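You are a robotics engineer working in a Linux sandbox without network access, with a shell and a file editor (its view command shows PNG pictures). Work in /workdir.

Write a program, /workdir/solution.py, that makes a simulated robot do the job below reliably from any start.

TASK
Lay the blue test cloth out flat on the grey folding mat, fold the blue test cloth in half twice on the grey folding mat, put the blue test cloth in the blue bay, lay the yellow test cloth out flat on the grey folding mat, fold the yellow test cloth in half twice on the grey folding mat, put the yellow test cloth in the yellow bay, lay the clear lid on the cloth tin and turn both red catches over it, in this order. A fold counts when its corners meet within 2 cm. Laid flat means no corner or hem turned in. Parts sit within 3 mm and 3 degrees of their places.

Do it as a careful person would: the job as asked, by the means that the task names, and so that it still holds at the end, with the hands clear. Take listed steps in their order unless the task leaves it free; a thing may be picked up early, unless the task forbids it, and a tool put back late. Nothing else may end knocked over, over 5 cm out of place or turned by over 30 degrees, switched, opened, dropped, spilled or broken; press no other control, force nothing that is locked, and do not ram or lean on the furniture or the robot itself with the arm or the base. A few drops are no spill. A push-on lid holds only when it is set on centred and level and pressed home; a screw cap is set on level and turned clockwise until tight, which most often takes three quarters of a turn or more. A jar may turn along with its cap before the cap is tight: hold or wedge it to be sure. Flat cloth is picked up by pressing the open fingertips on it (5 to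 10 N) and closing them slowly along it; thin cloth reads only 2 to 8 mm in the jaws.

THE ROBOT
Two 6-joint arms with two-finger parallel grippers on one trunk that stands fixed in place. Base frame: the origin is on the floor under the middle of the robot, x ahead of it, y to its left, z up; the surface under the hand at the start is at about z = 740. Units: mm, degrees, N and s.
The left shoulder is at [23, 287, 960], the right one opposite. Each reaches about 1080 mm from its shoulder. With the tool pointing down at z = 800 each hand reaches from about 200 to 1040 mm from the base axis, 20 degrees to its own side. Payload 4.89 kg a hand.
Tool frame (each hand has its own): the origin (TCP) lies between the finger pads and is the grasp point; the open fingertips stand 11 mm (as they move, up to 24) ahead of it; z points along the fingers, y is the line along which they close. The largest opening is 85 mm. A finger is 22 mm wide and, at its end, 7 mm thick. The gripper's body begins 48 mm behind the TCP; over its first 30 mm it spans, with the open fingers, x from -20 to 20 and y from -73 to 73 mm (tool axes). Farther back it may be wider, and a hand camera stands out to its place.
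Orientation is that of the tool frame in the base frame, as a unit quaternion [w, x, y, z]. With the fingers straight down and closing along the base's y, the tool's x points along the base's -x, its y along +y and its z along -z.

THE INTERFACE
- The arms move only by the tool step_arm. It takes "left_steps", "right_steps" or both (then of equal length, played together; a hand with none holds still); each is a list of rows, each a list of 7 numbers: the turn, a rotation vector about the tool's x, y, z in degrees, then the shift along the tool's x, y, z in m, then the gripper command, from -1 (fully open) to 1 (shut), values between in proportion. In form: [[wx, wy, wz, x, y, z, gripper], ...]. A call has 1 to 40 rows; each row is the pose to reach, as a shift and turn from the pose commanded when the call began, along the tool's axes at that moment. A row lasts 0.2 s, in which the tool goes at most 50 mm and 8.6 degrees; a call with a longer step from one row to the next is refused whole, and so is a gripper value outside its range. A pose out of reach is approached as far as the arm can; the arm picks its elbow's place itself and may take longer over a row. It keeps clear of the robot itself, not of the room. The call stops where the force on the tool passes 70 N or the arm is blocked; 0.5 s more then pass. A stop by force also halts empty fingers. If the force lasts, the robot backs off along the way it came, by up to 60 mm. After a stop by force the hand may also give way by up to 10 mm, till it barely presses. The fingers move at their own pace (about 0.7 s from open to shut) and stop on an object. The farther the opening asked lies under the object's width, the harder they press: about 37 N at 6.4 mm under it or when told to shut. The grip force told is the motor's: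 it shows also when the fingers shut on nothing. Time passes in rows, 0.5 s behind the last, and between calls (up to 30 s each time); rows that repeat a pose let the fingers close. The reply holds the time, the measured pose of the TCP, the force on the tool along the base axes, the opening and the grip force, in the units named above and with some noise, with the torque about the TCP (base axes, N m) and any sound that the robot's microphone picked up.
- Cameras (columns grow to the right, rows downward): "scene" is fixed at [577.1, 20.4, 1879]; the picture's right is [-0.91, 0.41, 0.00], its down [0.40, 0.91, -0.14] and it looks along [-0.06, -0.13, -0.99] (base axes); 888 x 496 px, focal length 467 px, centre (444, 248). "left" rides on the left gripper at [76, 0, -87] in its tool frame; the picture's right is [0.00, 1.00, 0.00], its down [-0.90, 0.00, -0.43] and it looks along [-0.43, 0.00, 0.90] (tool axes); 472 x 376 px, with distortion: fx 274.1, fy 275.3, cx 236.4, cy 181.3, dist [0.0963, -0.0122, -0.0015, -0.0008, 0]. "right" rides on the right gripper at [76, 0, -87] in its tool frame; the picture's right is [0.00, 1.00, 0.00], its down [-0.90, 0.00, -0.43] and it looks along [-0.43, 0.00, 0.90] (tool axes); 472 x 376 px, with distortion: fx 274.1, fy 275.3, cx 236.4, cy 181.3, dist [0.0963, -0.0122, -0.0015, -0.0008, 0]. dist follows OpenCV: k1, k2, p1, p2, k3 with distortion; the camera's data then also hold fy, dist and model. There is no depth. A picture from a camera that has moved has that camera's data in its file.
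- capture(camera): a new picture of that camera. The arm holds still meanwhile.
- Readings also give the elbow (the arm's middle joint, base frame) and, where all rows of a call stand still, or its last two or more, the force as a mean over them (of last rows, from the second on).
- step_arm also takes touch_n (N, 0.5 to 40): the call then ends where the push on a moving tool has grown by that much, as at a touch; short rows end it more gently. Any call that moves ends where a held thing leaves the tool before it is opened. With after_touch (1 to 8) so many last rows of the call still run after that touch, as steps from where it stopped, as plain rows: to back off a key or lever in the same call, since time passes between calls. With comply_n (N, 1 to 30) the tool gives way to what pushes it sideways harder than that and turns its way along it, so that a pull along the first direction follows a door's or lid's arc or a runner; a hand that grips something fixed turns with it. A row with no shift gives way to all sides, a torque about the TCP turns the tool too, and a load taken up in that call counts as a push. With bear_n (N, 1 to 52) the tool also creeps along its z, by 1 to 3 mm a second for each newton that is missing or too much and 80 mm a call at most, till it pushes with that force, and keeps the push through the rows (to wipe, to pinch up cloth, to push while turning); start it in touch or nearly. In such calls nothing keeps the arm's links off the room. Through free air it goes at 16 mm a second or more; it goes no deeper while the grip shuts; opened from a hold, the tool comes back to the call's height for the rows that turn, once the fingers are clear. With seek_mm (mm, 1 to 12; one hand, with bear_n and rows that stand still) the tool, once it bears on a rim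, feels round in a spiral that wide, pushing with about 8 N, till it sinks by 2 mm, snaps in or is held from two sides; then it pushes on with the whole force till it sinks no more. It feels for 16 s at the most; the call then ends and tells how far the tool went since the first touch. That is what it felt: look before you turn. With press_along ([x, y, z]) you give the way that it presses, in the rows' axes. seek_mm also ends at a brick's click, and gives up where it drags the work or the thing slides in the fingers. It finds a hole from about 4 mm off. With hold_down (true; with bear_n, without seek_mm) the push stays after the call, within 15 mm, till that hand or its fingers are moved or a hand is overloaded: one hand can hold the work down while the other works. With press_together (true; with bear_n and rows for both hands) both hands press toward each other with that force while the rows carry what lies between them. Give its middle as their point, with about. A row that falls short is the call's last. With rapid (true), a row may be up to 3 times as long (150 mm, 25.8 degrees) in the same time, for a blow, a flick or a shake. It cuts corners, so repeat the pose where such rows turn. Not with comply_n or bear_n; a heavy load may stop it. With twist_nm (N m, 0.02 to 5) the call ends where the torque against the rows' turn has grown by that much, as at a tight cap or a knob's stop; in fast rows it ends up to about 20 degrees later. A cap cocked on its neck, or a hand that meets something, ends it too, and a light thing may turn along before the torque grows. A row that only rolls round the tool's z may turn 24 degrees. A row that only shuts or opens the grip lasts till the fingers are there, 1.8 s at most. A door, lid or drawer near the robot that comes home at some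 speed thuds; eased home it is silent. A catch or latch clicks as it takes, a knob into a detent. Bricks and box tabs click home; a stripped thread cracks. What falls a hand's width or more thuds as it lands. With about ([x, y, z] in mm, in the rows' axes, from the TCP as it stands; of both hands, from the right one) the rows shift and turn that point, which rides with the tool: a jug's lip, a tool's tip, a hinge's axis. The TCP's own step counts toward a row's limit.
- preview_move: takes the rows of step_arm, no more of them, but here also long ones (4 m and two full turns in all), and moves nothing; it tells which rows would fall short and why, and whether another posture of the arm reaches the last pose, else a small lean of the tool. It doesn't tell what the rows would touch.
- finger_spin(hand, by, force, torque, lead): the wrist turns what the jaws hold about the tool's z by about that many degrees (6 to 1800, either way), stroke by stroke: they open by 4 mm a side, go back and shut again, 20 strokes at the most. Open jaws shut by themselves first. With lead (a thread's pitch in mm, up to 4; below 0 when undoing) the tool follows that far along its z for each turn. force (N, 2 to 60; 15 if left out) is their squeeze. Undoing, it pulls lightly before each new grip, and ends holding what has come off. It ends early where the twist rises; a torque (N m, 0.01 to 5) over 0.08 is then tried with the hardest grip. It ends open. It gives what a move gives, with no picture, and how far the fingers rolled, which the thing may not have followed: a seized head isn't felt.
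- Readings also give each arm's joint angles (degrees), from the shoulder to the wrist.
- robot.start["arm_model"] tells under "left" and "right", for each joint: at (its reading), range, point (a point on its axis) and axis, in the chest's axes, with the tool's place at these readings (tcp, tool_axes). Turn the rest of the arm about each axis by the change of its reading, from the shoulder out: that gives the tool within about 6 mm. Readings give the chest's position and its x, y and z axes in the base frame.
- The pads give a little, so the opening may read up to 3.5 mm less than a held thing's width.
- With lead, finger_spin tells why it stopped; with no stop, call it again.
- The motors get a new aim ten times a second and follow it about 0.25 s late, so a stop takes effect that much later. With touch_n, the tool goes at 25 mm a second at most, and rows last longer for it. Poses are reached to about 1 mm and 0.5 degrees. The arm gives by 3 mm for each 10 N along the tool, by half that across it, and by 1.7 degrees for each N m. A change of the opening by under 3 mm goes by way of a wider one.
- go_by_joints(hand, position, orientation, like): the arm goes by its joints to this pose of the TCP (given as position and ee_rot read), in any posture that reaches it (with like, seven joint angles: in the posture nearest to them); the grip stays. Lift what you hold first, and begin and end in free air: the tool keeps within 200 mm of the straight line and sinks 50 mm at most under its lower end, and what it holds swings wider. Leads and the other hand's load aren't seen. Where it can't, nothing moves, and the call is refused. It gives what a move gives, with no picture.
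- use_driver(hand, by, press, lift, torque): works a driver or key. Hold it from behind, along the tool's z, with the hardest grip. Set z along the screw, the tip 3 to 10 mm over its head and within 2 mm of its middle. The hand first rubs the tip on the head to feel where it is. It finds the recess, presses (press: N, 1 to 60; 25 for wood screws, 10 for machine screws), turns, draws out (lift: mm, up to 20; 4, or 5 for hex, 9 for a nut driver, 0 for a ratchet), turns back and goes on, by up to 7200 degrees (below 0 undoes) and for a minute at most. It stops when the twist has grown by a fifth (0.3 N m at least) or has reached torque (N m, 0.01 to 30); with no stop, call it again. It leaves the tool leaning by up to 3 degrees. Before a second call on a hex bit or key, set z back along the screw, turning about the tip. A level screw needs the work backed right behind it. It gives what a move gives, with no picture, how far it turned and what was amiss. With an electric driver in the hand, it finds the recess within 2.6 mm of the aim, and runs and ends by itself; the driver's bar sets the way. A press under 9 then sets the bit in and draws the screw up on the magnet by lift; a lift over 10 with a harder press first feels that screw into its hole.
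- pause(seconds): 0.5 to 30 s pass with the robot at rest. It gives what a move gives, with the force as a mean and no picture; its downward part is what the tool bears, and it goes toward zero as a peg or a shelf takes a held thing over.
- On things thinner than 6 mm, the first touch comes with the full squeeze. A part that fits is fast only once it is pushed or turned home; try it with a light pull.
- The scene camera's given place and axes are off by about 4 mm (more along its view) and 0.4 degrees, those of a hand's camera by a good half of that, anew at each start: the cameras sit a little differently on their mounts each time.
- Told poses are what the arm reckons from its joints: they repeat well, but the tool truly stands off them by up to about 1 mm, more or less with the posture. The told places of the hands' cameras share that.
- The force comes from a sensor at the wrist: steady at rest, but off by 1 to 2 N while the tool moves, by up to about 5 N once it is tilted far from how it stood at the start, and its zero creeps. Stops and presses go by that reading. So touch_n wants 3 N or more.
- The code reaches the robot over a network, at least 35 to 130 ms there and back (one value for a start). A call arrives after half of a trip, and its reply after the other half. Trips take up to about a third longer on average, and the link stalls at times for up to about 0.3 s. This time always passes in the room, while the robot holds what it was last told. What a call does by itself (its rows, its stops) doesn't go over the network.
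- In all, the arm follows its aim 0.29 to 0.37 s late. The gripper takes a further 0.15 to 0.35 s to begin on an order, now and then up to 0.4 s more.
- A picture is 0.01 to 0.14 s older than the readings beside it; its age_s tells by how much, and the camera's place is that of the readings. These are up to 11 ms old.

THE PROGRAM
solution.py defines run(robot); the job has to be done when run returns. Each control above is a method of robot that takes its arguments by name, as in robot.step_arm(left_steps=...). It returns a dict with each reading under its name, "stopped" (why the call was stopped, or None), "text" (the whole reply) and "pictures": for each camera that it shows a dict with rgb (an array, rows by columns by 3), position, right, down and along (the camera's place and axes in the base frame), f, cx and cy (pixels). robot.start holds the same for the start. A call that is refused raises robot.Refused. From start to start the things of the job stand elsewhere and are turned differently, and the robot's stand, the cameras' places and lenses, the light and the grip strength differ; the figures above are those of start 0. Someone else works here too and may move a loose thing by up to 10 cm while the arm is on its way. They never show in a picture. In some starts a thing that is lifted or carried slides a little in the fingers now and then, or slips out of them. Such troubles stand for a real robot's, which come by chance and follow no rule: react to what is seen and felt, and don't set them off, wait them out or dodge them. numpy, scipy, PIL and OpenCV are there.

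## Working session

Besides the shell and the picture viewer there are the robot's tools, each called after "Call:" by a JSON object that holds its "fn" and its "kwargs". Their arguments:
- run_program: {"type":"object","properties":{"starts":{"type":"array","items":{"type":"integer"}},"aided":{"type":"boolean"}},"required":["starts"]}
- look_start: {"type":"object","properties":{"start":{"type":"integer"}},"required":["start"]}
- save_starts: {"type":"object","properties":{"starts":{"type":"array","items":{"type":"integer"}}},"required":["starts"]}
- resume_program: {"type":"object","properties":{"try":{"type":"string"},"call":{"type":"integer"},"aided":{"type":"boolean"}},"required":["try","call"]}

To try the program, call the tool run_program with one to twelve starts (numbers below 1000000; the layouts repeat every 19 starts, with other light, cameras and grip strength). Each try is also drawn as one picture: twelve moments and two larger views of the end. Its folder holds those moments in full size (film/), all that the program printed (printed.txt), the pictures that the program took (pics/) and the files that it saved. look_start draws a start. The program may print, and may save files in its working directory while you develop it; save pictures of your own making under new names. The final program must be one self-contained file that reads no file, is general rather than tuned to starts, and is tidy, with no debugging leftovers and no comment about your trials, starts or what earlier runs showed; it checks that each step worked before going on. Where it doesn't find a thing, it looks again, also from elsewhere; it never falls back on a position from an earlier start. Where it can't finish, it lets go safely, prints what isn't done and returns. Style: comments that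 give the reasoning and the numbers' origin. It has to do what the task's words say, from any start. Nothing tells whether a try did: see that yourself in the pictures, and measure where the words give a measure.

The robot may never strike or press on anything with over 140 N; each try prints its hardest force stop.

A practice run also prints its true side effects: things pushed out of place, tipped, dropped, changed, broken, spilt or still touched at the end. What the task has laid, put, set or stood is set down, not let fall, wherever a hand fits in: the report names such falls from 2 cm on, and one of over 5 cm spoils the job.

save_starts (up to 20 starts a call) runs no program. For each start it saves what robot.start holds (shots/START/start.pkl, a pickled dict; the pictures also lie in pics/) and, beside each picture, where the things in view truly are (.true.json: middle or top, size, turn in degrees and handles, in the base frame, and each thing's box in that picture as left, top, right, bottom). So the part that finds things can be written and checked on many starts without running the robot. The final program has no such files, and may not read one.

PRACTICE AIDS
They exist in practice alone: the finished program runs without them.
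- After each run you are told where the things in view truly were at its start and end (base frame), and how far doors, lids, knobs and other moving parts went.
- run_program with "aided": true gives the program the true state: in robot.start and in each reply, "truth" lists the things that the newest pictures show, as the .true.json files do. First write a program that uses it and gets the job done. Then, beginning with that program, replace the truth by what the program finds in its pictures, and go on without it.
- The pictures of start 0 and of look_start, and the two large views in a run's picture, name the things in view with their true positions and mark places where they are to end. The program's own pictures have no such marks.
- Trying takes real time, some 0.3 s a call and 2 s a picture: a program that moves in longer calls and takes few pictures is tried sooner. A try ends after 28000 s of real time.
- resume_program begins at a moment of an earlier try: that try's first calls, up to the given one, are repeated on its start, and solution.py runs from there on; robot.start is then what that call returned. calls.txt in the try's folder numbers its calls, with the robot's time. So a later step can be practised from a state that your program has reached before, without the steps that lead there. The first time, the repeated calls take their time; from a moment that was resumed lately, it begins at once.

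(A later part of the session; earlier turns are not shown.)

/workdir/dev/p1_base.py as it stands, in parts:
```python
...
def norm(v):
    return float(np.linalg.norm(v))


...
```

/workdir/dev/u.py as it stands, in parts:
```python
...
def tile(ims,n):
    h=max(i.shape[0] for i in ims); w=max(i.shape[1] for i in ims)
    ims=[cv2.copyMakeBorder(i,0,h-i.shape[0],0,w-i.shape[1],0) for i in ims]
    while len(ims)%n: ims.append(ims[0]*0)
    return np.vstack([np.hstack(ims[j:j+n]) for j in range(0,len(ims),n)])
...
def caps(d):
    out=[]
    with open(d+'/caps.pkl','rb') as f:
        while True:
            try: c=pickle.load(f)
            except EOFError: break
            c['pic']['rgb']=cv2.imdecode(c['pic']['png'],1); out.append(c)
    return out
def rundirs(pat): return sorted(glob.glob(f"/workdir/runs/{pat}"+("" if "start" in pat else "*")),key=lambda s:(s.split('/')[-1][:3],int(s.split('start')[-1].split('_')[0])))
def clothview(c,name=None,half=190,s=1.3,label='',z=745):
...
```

View /workdir/dev/v/s.jpg

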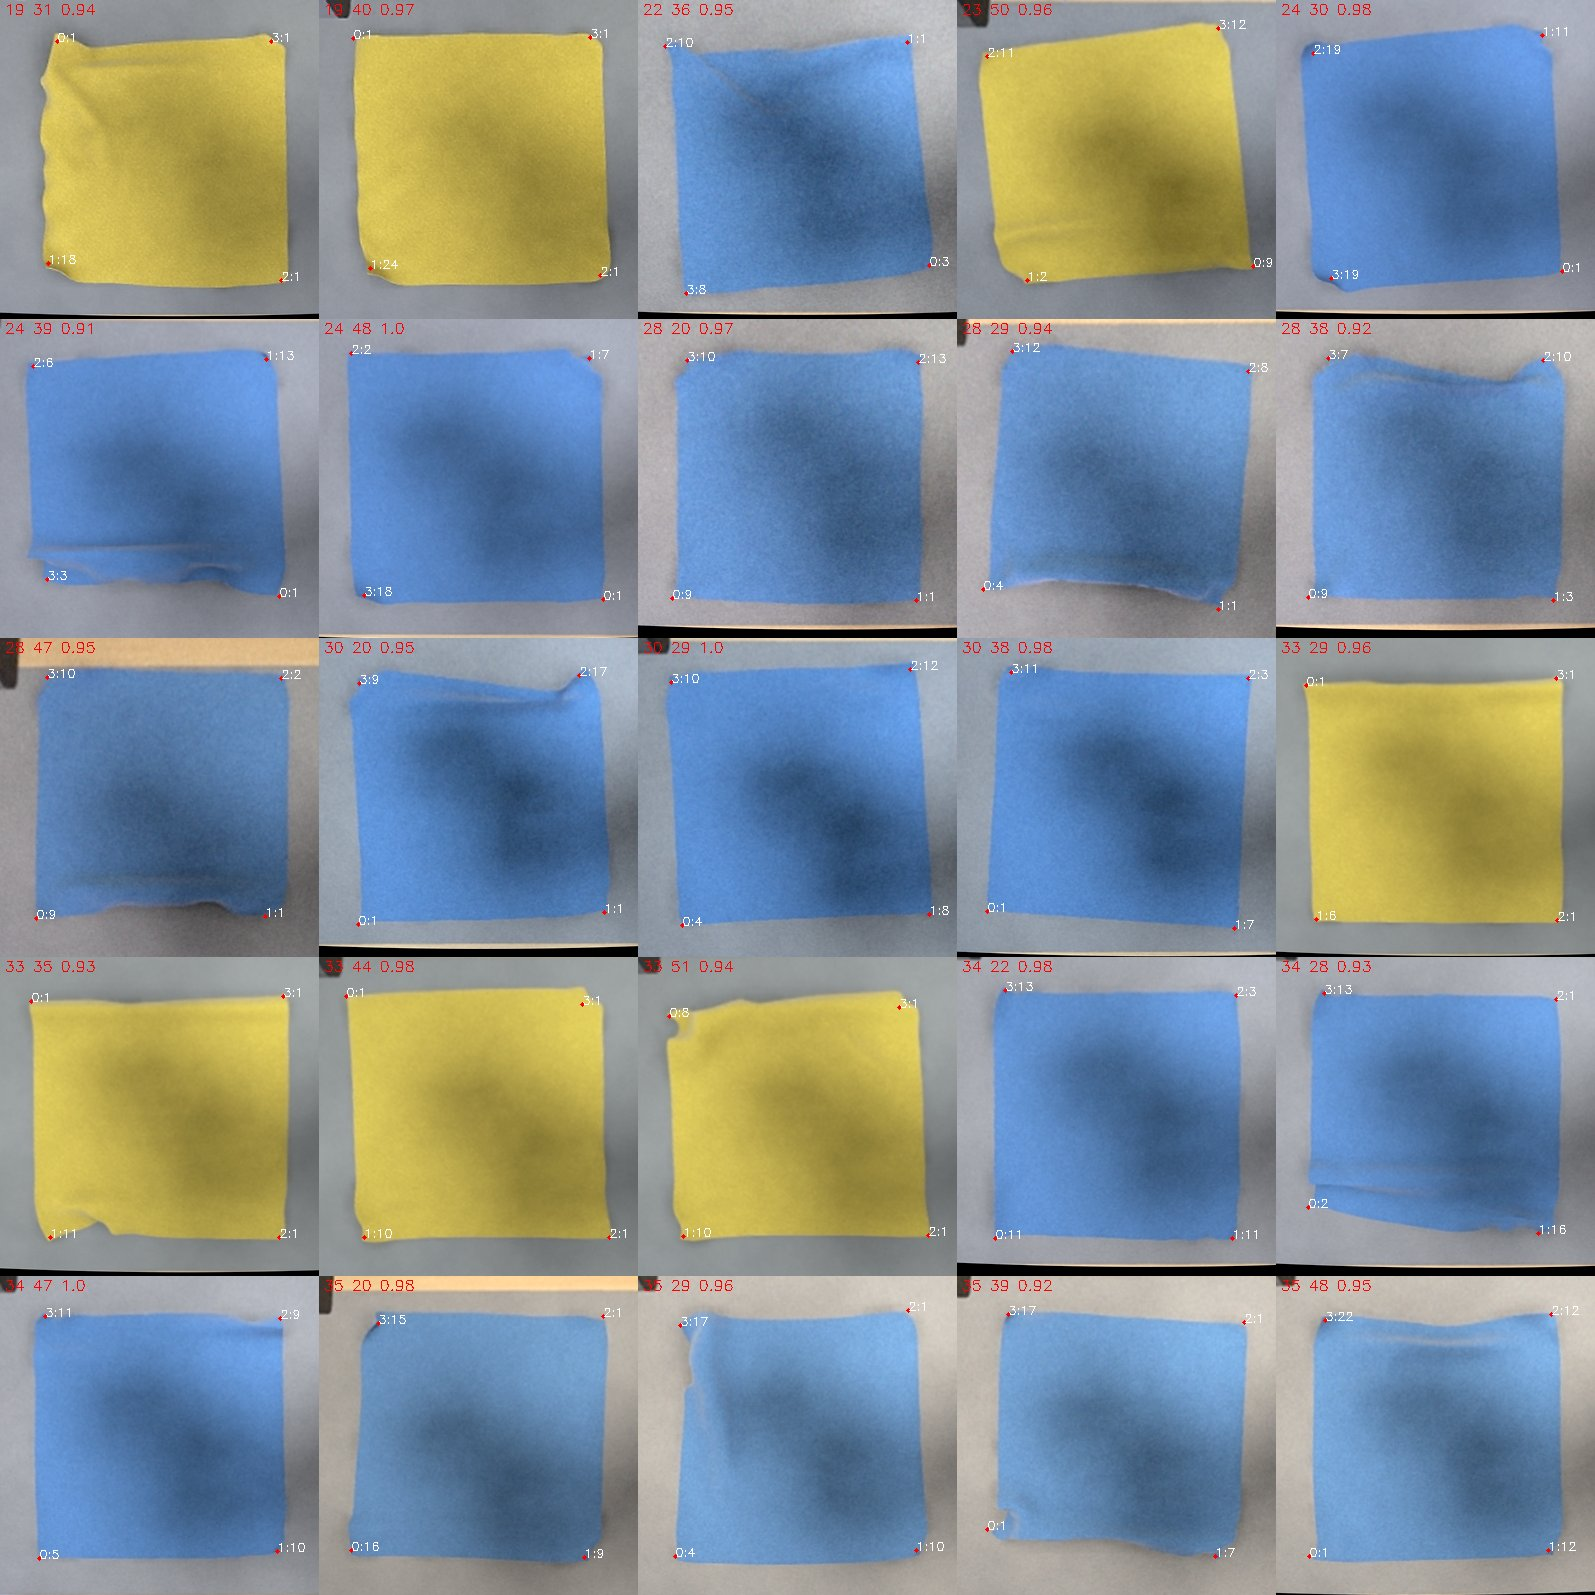

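```bash
cd /workdir; cat > dev/t10.py <<'E'
import glob,re,ast,numpy as np
rows=[]
for d in sorted(glob.glob('/workdir/runs/009*')):
    prev=None; kw=''; pair=None; g=None; w=None
    for l in open(d+'/log.txt'):
        if l.startswith('KW'): kw=l[3:].strip()
        if l.startswith('PAIR'): pair=[np.array(ast.literal_eval(x)) for x in re.findall(r'\[[^\]]*\]',l)[:2]]
        if l.startswith('WIDTH'): w=l.split()[1:]
        if l.startswith('TRUE it'):
            c=np.array(ast.literal_eval(l[l.index('[['):l.index(']]')+2])); op=l.split()[-2]
            if prev is not None and pair is not None and w:
                idx=[int(np.argmin(np.linalg.norm(prev[:,:2]-p,axis=1))) for p in pair]
                dd=[int(np.linalg.norm(prev[i,:2]-p)) for i,p in zip(idx,pair)]
                if float(op)>.8: rows.append(f"{kw or 'default':36s} open {op} w {w[0]} g {w[2]} {w[3]} "+' '.join(f"c{i}(d{x}):{int(prev[i,2]-742)}->{int(c[i,2]-742)}" for i,x in zip(idx,dd))+' | '+' '.join(f"{int(prev[i,2]-742)}->{int(c[i,2]-742)}" for i in range(4) if i not in idx))
            prev=c; kw=''; pair=None; w=None
print('\n'.join(sorted(rows)))
E
python3 dev/t10.py; grep -h "GRIP" runs/009_start2[48]/log.txt | head -12; sed -n 20,40p runs/009_start24/log.txt | cut -c1-200
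```

```text
default                              open 0.83 w 233.0 g 1.7 2.0 c1(d2):1->1 c2(d17):11->4 | 1->1 1->2
default                              open 0.86 w 234.0 g 1.9 1.7 c1(d3):1->1 c0(d10):26->34 | 29->1 3->6
default                              open 0.94 w 218.6 g 2.0 2.0 c0(d12):1->1 c3(d1):2->1 | 10->18 7->1
default                              open 0.95 w 224.9 g 2.0 1.7 c3(d4):3->9 c2(d7):14->17 | 1->1 1->1
default                              open 0.97 w 232.5 g 2.1 1.7 c3(d4):2->10 c2(d3):1->13 | 0->9 1->1
default                              open 0.98 w 235.3 g 1.6 1.9 c0(d2):1->8 c3(d4):1->1 | 1->1 5->4
default                              open 0.98 w 237.0 g 1.6 2.0 c0(d6):7->16 c1(d2):1->9 | 1->1 1->15
default                              open 0.98 w 241.8 g 2.1 1.6 c3(d3):1->13 c2(d1):2->3 | 1->11 1->11
kind=B depth=30 tilt=0 high=12       open 0.95 w 231.5 g 1.6 2.0 c3(d0):17->22 c2(d5):1->12 | 1->1 7->12
kind=B depth=30 tilt=0 high=12       open 0.98 w 229.4 g 1.6 2.0 c2(d3):4->19 c1(d7):12->11 | 1->1 1->19
kind=B depth=30 tilt=0 high=35       open 0.97 w 231.0 g 2.4 1.7 c1(d3):18->24 c2(d3):1->1 | 1->1 1->1
kind=B depth=30 tilt=0 high=35       open 1.0 w 264.2 g 2.0 2.0 c0(d5):1->4 c1(d4):1->8 | 17->12 9->10
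kind=B depth=30 tilt=28 high=12      open 0.98 w 253.0 g 2.0 2.0 c1(d3):11->10 c2(d2):1->1 | 1->1 1->1
kind=B depth=30 tilt=28 high=35      open 0.95 w 247.2 g 2.7 1.7 c0(d5):9->9 c1(d5):3->1 | 10->2 7->10
kind=B depth=38 tilt=0 high=12       open 0.97 w 242.1 g 1.6 1.6 c1(d2):1->8 c2(d4):4->9 | 8->1 1->1
kind=B depth=38 tilt=28 high=35      open 0.83 w 237.4 g 2.1 2.1 c0(d5):2->1 c1(d13):16->13 | 1->1 13->10
kind=B depth=38 tilt=28 high=35      open 0.91 w 226.2 g 1.6 1.6 c3(d18):19->3 c0(d4):1->1 | 11->13 19->6
kind=B depth=38 tilt=28 high=35      open 0.92 w 225.8 g 2.1 2.1 c3(d6):12->7 c2(d4):8->10 | 4->9 1->3
kind=E depth=30 tilt=0 high=12       open 1.0 w 241.1 g 2.1 2.1 c3(d1):10->11 c2(d3):1->9 | 1->5 13->10
kind=E depth=30 tilt=28 high=12      open 0.92 w 249.3 g 1.6 2.0 c0(d3):4->1 c1(d3):10->7 | 1->1 17->17
kind=E depth=30 tilt=28 high=12      open 0.95 w 242.1 g 1.6 2.4 c2(d2):16->10 c1(d3):1->1 | 2->3 1->8
kind=E depth=30 tilt=28 high=12      open 0.96 w 237.0 g 8.0 2.0 c3(d12):15->17 c2(d5):1->1 | 16->4 9->10
kind=E depth=30 tilt=28 high=12      open 0.98 w 245.5 g 2.0 2.0 c3(d5):10->11 c2(d7):12->3 | 4->1 8->7
kind=E depth=38 tilt=0 high=12       open 0.96 w 251.5 g 2.0 1.5 c1(d1):1->2 c0(d3):1->9 | 9->11 18->12
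kind=E depth=38 tilt=0 high=12       open 0.98 w 243.1 g 1.9 2.4 c2(d1):8->7 c3(d2):11->8 | 34->2 1->1
kind=E depth=38 tilt=0 high=12       open 1.0 w 245.2 g 2.0 2.0 c2(d6):6->2 c1(d8):13->7 | 1->1 3->18
kind=E depth=38 tilt=0 high=35       open 0.89 w 240.0 g 2.5 2.5 c2(d1):1->9 c3(d2):10->18 | 2->1 17->1
kind=E depth=38 tilt=0 high=35       open 0.94 w 247.9 g 1.7 2.1 c0(d4):9->4 c1(d5):1->1 | 13->8 10->12
kind=E depth=38 tilt=0 high=35       open 0.96 w 264.5 g 2.0 2.0 c0(d2):1->1 c3(d0):2->1 | 1->6 4->1
GRIP 2.8
GRIP 1.6 2.0
GRIP 1.6 2.0
GRIP 1.6 1.6
GRIP 2.0 2.0
GRIP 1.6 2.0
GRIP 1.6
GRIP 2.0
GRIP 1.7
GRIP 2.1 1.7
GRIP 1.7 2.1
GRIP 2.1 2.1
GRIP 1.6 2.0
[15 108s t=35.5] step_arm 11  l:[734.7, 10.1, 1045.0] F[0.2, -0.3, -0.8] g1.6/43.5 r:[734.0, -134.3, 1045.0] F[-0.1, 0.4, -0.2] g1.6/13.8
[16 120s t=38.3] step_arm 31 {'touch_n': 3.0} l:[734.5, 40.7, 1045.0] F[0.8, -0.5, -0.3] g1.6/43.8 r:[734.3, -165.4, 1044.5] F[-0.2, 0.6, -0.2] g1.6/13.6 STOP stopped in row 11 (right hand): the force
[17 126s t=39.8] step_arm 23 {'touch_n': 3.0} l:[734.6, 46.7, 1045.1] F[0.0, -2.6, -0.1] g1.6/44.2 r:[734.4, -171.0, 1044.5] F[-0.2, 2.8, -0.2] g1.6/13.2 STOP stopped in row 4 (left hand): the force o
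WIDTH 217.7 2.7 1.6 1.6
[18 147s t=44.2] step_arm 14  l:[445.3, 42.4, 791.9] F[-0.5, -1.3, -1.0] g1.6/43.6 r:[444.7, -168.5, 791.3] F[-0.5, -0.4, 1.2] g1.6/13.2
HELD [454.4, 42.6] [454.4, -166.6]
[19 154s t=46.7] step_arm 6  l:[414.9, 42.8, 861.9] F[-1.4, -0.9, -0.9] g29.6/0.1 r:[415.1, -168.7, 861.4] F[-0.7, -0.2, 1.2] g29.6/0.1
[20 157s t=50.3] step_arm 14  l:[424.8, 257.6, 1019.3] F[0.1, 0.0, -0.2] g29.6/0.0 r:[556.9, -81.0, 1103.2] F[-0.3, 0.4, -1.2] g85.2/0.2
[21 159s t=None] capture  {'camera': 'right'}
TRUE it1 blue [[442.0, -181.0, 743.0], [699.0, -136.0, 754.0], [610.0, 100.0, 746.0], [457.0, 55.0, 743.0]] 0.75 778.0
AREA 56429.0 True 5
KW kind=B depth=30 tilt=0 high=12
PAIR [612.5, 102.7] [702.1, -143.3] ang 101.8 114.4 rho -20.0 sense 1 {'left': -20.896879734618068, 'right': 49.66563033371676}
[22 164s t=53.6] step_arm 12  l:[609.9, 97.2, 764.8] F[-0.6, -1.2, 2.8] g43.6/0.1 r:[697.1, -139.4, 764.7] F[-1.7, 0.0, 2.5] g44.4/0.1
[23 170s t=55.5] step_arm 5  l:[603.9, 76.0, 767.1] F[1.4, 3.4, 4.9] g1.6/6.4 r:[681.0, -124.3, 766.9] F[1.7, -1.2, 3.5] g2.0/44.3
[24 176s t=56.6] step_arm 2  l:[600.8, 74.7, 784.7] F[0.5, 0.6, -0.5] g1.6/7.3 r:[679.2, -124.2, 784.6] F[0.0, -0.1, -0.3] g2.0/43.9
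GRIP 1.6 2.0
[25 189s t=60.1] step_arm 14  l:[325.9, 40.1, 1044.8] F[0.1, -0.6, 0.0] g1.6/6.8 r:[325.6, -163.3, 1045.6] F[-0.3, 0.6, -0.1] g2.0/43.8
[26 196s t=61.9] step_arm 23 {'touch_n': 3.0} l:[325.2, 53.5, 1045.2] F[-0.1, -2.1, -0.2] g1.6/7.2 r:[324.9, -175.9, 1046.2] F[-0.3, 2.1, -0.1] g2.0/43.9 STOP stopped in row 6 (right hand): the force 
WIDTH 229.4 2.1 1.6 2.0
```

```bash
cd /workdir/dev; cat e14.py e15.py; for r in 029 030 031 032 033 034; do echo == $r; grep -h -E "TRUE|GRIP|STOP" ../runs/$r*/log.txt | sed 's/\.0\b//g' | cut -c1-170; done
```

```text
def run(robot):
    j = Job(robot); a = j.arms
    colour = 'blue'
    o = j.see(colour)
    fold1X(j, o, colour)
    a.look('left')
    for kind, step, force in (('E', 3.6, 7), ('B', 3.6, 7), ('E', 2.5, 7), ('B', 5, 7), ('E', 5, 7), ('B', 2.5, 10), ('E', 3.6, 12)):
        c = corners(colour); idx = np.argsort(c[:, 0]); pairs = {'left': idx[:2], 'right': idx[2:]}
        grips = {}
        for h, sx in (('left', 1), ('right', -1)):
            p = c[pairs[h], :2]; tip = vec(p[:, 0].min() if sx > 0 else p[:, 0].max(), p[:, 1].mean()) - vec(sx * 3, 0)
            grips[h] = plough(tip + vec(0, 9), vec(sx, 0), 38, step=step).face(-90 * SIDE[h]) if kind == 'E' else plough(tip, unit(vec(sx, 1)), 40, step=step).face(-45 if h == 'left' else 45)
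        j.take(grips, force, 7)
        a.move({h: [g.pose(0, 45)] for h, g in grips.items()}); a.look('left'); d = corners(colour)
        dbg('TRUE', kind, step, force, *[f"{h} z0={c[p, 2] - 742} z={d[p, 2] - 787} in={np.round((d[p, :2] - grips[h].end) @ unit(grips[h].end - grips[h].start))}" for h, p in pairs.items()])
        a.move({h: [g.pose(0, 5, 20), g.pose(25, 5), g.pose(51, 5), (), g.pose(51, 60)] for h, g in grips.items()})
        a.look('left'); tell(colour, 'free')
def run(robot):
    j = Job(robot); a = j.arms
    colour = 'blue'; h = 'left'
    a.look('right'); tell(colour, 'it')
    a.go('right', *j.park('right')[:2])
    for name, d1, f, hold in (('touch', 5, 3, 0), ('hold', 5, 3, 6), ('mid', 14, 10, 0), ('mid2', 24, 10, 0), ('hard', 14, 30, 0)):
        c = corners(colour)[:, :2]; m = c.mean(0); inw = unit(m - c[3]); tip = m - inw * 192
        P = lambda d, z, st=None: tips(at(tip + inw * d, MAT_Z + z), down(wrap(heading(inw) + 90, 180)), 0, st)
        a.move({h: [P(50, 50), P(50, 9), P(d1, 7, 10), ()]})
        a.move({h: [P(d1, -12, 2)]}, touch_n=f)
        if hold: robot.pause(seconds=hold)
        dbg('GRIP', a.force('left'), a.pos(h)); a.look('left'); tell(colour, 'under')
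        a.move({h: [P(d1, 60)]})
        a.look('left'); tell(colour, name)
== 029
TRUE it blue [[401, -211, 743], [666, -196, 749], [671, 66, 744], [405, 52, 760]] 1 760
GRIP 2 2 press 1.8 1.7
TRUE hang blue [[398, -84, 777], [662, -72, 782], [665, -49, 776], [405, -64, 778]] 0.1 911
TRUE fold1 blue [[401, -64, 755], [662, -58, 752], [670, -65, 743], [412, -50, 742]] 0.52 758
GRIP 1.6 2.8 press 2.5 3.4
TRUE held blue [[430, -63, 791], [661, -59, 753], [669, -66, 743], [426, -47, 753]] 0.47 792
[18 154s t=150.3] step_arm 17  l:[588.2, 60.4, 819] F[2, -0.6, 4.1] T[0.04, -0.13] g0/14.2 r:[588.5, -56.7, 820.1] F[-1.8, 1.5, 0.1] T[-0.12, -0.14] g2.8/6.2 STOP stopped
TRUE over blue [[592, -66, 818], [661, -59, 752], [669, -66, 743], [560, -49, 799]] 0.29 820
TRUE fold2 blue [[622, -80, 746], [662, -58, 755], [669, -66, 743], [602, -72, 766]] 0.31 767
== 030
TRUE it blue [[404, 67, 747], [412, -195, 752], [668, -198, 751], [670, 60, 753]] 1 758
GRIP 2.1 2.1 press 1.3 2.1
TRUE hang blue [[403, -68, 780], [417, -98, 795], [674, -64, 772], [671, -47, 782]] 0.13 908
TRUE fold1 blue [[409, -56, 743], [409, -58, 766], [670, -66, 744], [669, -60, 743]] 0.51 766
GRIP 2.3 3.2 press 3.7 4.3
TRUE held blue [[441, -55, 763], [437, -51, 784], [666, -62, 745], [668, -59, 743]] 0.44 784
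TRUE over blue [[634, -59, 758], [651, -53, 771], [666, -61, 744], [668, -59, 743]] 0.25 772
TRUE fold2 blue [[651, -51, 763], [665, -60, 747], [667, -62, 746], [668, -59, 743]] 0.26 763
== 031
TRUE it blue [[401, -211, 743], [666, -196, 749], [671, 66, 744], [405, 52, 760]] 1 760
GRIP [0.2, 0, -0.5] [-0.8, 1, 2.1]
TRUE touch blue [[416, -222, 743], [680, -208, 746], [681, 57, 746], [414, 44, 758]] 1 758
GRIP [-0.3, 0.2, 1.2] [-2, 0.7, 5.5]
TRUE press blue [[416, -222, 743], [679, -209, 743], [681, 57, 746], [414, 45, 758]] 1 758
GRIP [0.9, -0.4, 2.1] [-3.7, 0.2, 10]
TRUE long blue [[416, -222, 743], [677, -207, 743], [681, 57, 746], [413, 45, 758]] 1 758
GRIP [-0.3, -1.5, 1.2] [-2.4, 2.1, 4.4]
TRUE wipe blue [[428, -231, 743], [685, -213, 743], [691, 46, 746], [421, 37, 760]] 1 760
[16 76s t=148.2] pause  {'seconds': 3} STOP stopped (left hand): the force on the tool passed its limit at 70 N (t | stopped (left hand): the force on the tool passed its
GRIP [-0.1, 1.3, 12.5] [-5.4, -1.9, 19.3]
TRUE hard blue [[428, -231, 743], [685, -213, 743], [691, 46, 746], [421, 37, 759]] 1 759
== 032
TRUE it blue [[401, -211, 743], [666, -196, 749], [671, 66, 744], [405, 52, 760]] 1 760
[4 14s t=124.2] step_arm 10 {'touch_n': 3} l:[400.9, 57.1, 767] F[-0.5, 0.1, 1.3] T[0.06, -0.08] g0/35.5 STOP stopped in row 6 (left hand): the force on the tool changed 
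GRIP [-0.5, 0.1, 1.3] [400.9, 57.1, 767]
TRUE under blue [[401, -211, 743], [666, -196, 749], [671, 66, 744], [398, 59, 742]] 1 755
TRUE touch blue [[401, -211, 743], [666, -196, 749], [671, 66, 744], [403, 56, 758]] 1 758
[9 26s t=129.5] step_arm 10 {'touch_n': 3} l:[400.5, 58.3, 766.9] F[0.4, -0.6, 1.1] T[0.08, 0.09] g0/35.5 STOP stopped in row 5 (left hand): the force on the tool changed
GRIP [0.4, -0.6, 1.1] [400.5, 58.3, 766.9]
TRUE under blue [[401, -211, 743], [666, -196, 749], [671, 66, 744], [398, 60, 742]] 1 755
TRUE hold blue [[401, -211, 743], [666, -196, 749], [671, 66, 744], [403, 56, 758]] 1 758
[15 55s t=141.6] step_arm 10 {'touch_n': 10} l:[407.4, 51.9, 767.5] F[-0.6, -0.4, 0.5] T[0.07, -0.07] g0/35.6 STOP stopped in row 6 (left hand): the force on the tool cha
GRIP [-0.6, -0.4, 0.5] [407.4, 51.9, 767.5]
TRUE under blue [[401, -211, 743], [666, -196, 749], [671, 66, 744], [398, 60, 742]] 1 755
TRUE mid blue [[401, -211, 743], [666, -196, 749], [671, 66, 744], [403, 56, 758]] 1 758
[20 68s t=146.8] step_arm 10 {'touch_n': 10} l:[414.4, 44.8, 767.3] F[0.6, 0.1, 0.6] T[-0.01, 0.08] g0/35.2 STOP stopped in row 7 (left hand): the force on the tool chang
GRIP [0.6, 0.1, 0.6] [414.4, 44.8, 767.3]
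TRUE under blue [[401, -211, 743], [666, -196, 749], [671, 66, 744], [398, 60, 745]] 1 755
TRUE mid2 blue [[401, -211, 743], [666, -196, 749], [671, 66, 744], [402, 57, 757]] 1 757
[25 79s t=152.6] step_arm 10 {'touch_n': 30} l:[407.2, 52.2, 766.9] F[-1.8, 0.2, 6] T[0.09, 0.06] g0/35.3 STOP stopped in row 8 (left hand): the force on the tool changed
GRIP [-1.8, 0.2, 6] [407.2, 52.2, 766.9]
TRUE under blue [[401, -211, 743], [666, -196, 749], [671, 66, 744], [398, 61, 742]] 1 755
TRUE hard blue [[401, -211, 743], [666, -196, 749], [671, 66, 744], [402, 57, 757]] 1 757
== 033
TRUE it blue [[401, -211, 743], [666, -196, 749], [671, 66, 744], [405, 52, 760]] 1 760
GRIP 2 2 press 1.7 1.8
TRUE hang blue [[397, -86, 778], [662, -73, 782], [665, -51, 776], [404, -68, 778]] 0.1 911
TRUE fold1 blue [[398, -65, 753], [657, -64, 758], [668, -62, 743], [404, -61, 747]] 0.51 758
GRIP 2 press 3.1
TRUE held blue [[420, -59, 780], [656, -63, 758], [668, -62, 743], [417, -54, 756]] 0.47 780
TRUE over blue [[651, -66, 759], [656, -63, 758], [668, -62, 743], [636, -63, 773]] 0.27 773
TRUE fold2 blue [[653, -68, 751], [657, -63, 757], [668, -62, 743], [643, -65, 764]] 0.27 764
== 034
TRUE it blue [[404, 67, 747], [412, -195, 752], [668, -198, 751], [670, 60, 753]] 1 758
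GRIP 2.1 2.1 press 1.3 2.1
TRUE hang blue [[403, -68, 780], [417, -98, 795], [674, -64, 772], [671, -47, 782]] 0.13 908
TRUE fold1 blue [[409, -56, 743], [409, -58, 766], [670, -66, 744], [669, -60, 743]] 0.51 766
GRIP 10.8 press 3
TRUE held blue [[427, -58, 764], [429, -55, 785], [670, -65, 743], [669, -60, 743]] 0.48 785
TRUE over blue [[471, -90, 745], [654, -59, 771], [670, -65, 743], [669, -60, 743]] 0.35 780
TRUE fold2 blue [[471, -91, 745], [660, -53, 756], [670, -65, 743], [669, -61, 743]] 0.35 776
```

```bash
cd /workdir; cat > dev/t11.py <<'E'
import glob,re,ast,numpy as np
out={}
for d in sorted(glob.glob('/workdir/runs/0[0-3]*')):
    try: L=open(d+'/log.txt').read().split('\n')
    except: continue
    for l in L:
        if l.startswith('TRUE it') and ']]' in l:
            c=np.array(ast.literal_eval(l[l.index('[['):l.index(']]')+2]))
            try: op=float(l.split()[-2])
            except: continue
            if op>.88:
                for i in range(4):
                    if c[i,2]<746 and c[i-1,2]<746: out.setdefault((int(d.split('start')[1].split('_')[0])%19,l.split()[2]),[]).append(int(np.linalg.norm(c[i]-c[i-1])))
for k,v in sorted(out.items()): print(k,sorted(set(v))[::-1][:6])
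E
python3 dev/t11.py
```

```text
(0, 'blue') [269, 263, 257, 256, 255, 254]
(0, 'yellow') [278, 277, 273, 270, 269, 266]
(3, 'blue') [270, 258, 246, 242, 239]
(3, 'yellow') [278, 275, 273, 271, 270, 268]
(4, 'yellow') [276, 273, 266, 263, 244]
(5, 'blue') [255]
(9, 'blue') [275, 269, 262, 261, 259, 257]
(9, 'yellow') [276, 274, 273, 269, 267, 265]
(11, 'blue') [271]
(14, 'yellow') [277, 275, 273, 272, 271, 270]
(15, 'blue') [266, 253, 243]
(15, 'yellow') [275, 262]
(16, 'blue') [274, 271, 270, 267, 263, 259]
```

```bash
cd /workdir/dev; cat > t9.py <<'E'
from u import *
import sys
ims=[]
for d in rundirs('009')+rundirs('008'):
    last=None
    for c in caps(d):
        if c['camera']!='right': continue
        ts=[t for n,t in c['truth'].items() if 'test cloth' in n]
        if not ts: continue
        t=min(ts,key=lambda t:t['centre'][0])
        if t['lies_open']<0.88 and t['centre'][0]<700 and c['n']<42 and (last is None or abs(last-t['lies_open'])>.02):
            last=t['lies_open']
            im=clothview(c,None,half=200,s=1.7,label=d.split('start')[-1]+' '+str(c['n'])+' '+str(t['lies_open']))
            im=im.astype(np.float32); im=np.clip(255*(im/np.percentile(im,98))**0.8*0.85,0,255).astype(np.uint8).copy()
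            ims.append(im)
print(len(ims))
cv2.imwrite('v/s.jpg',tile(ims[:48],8),[1,85])
E
python3 t9.py
```

```text
54
```

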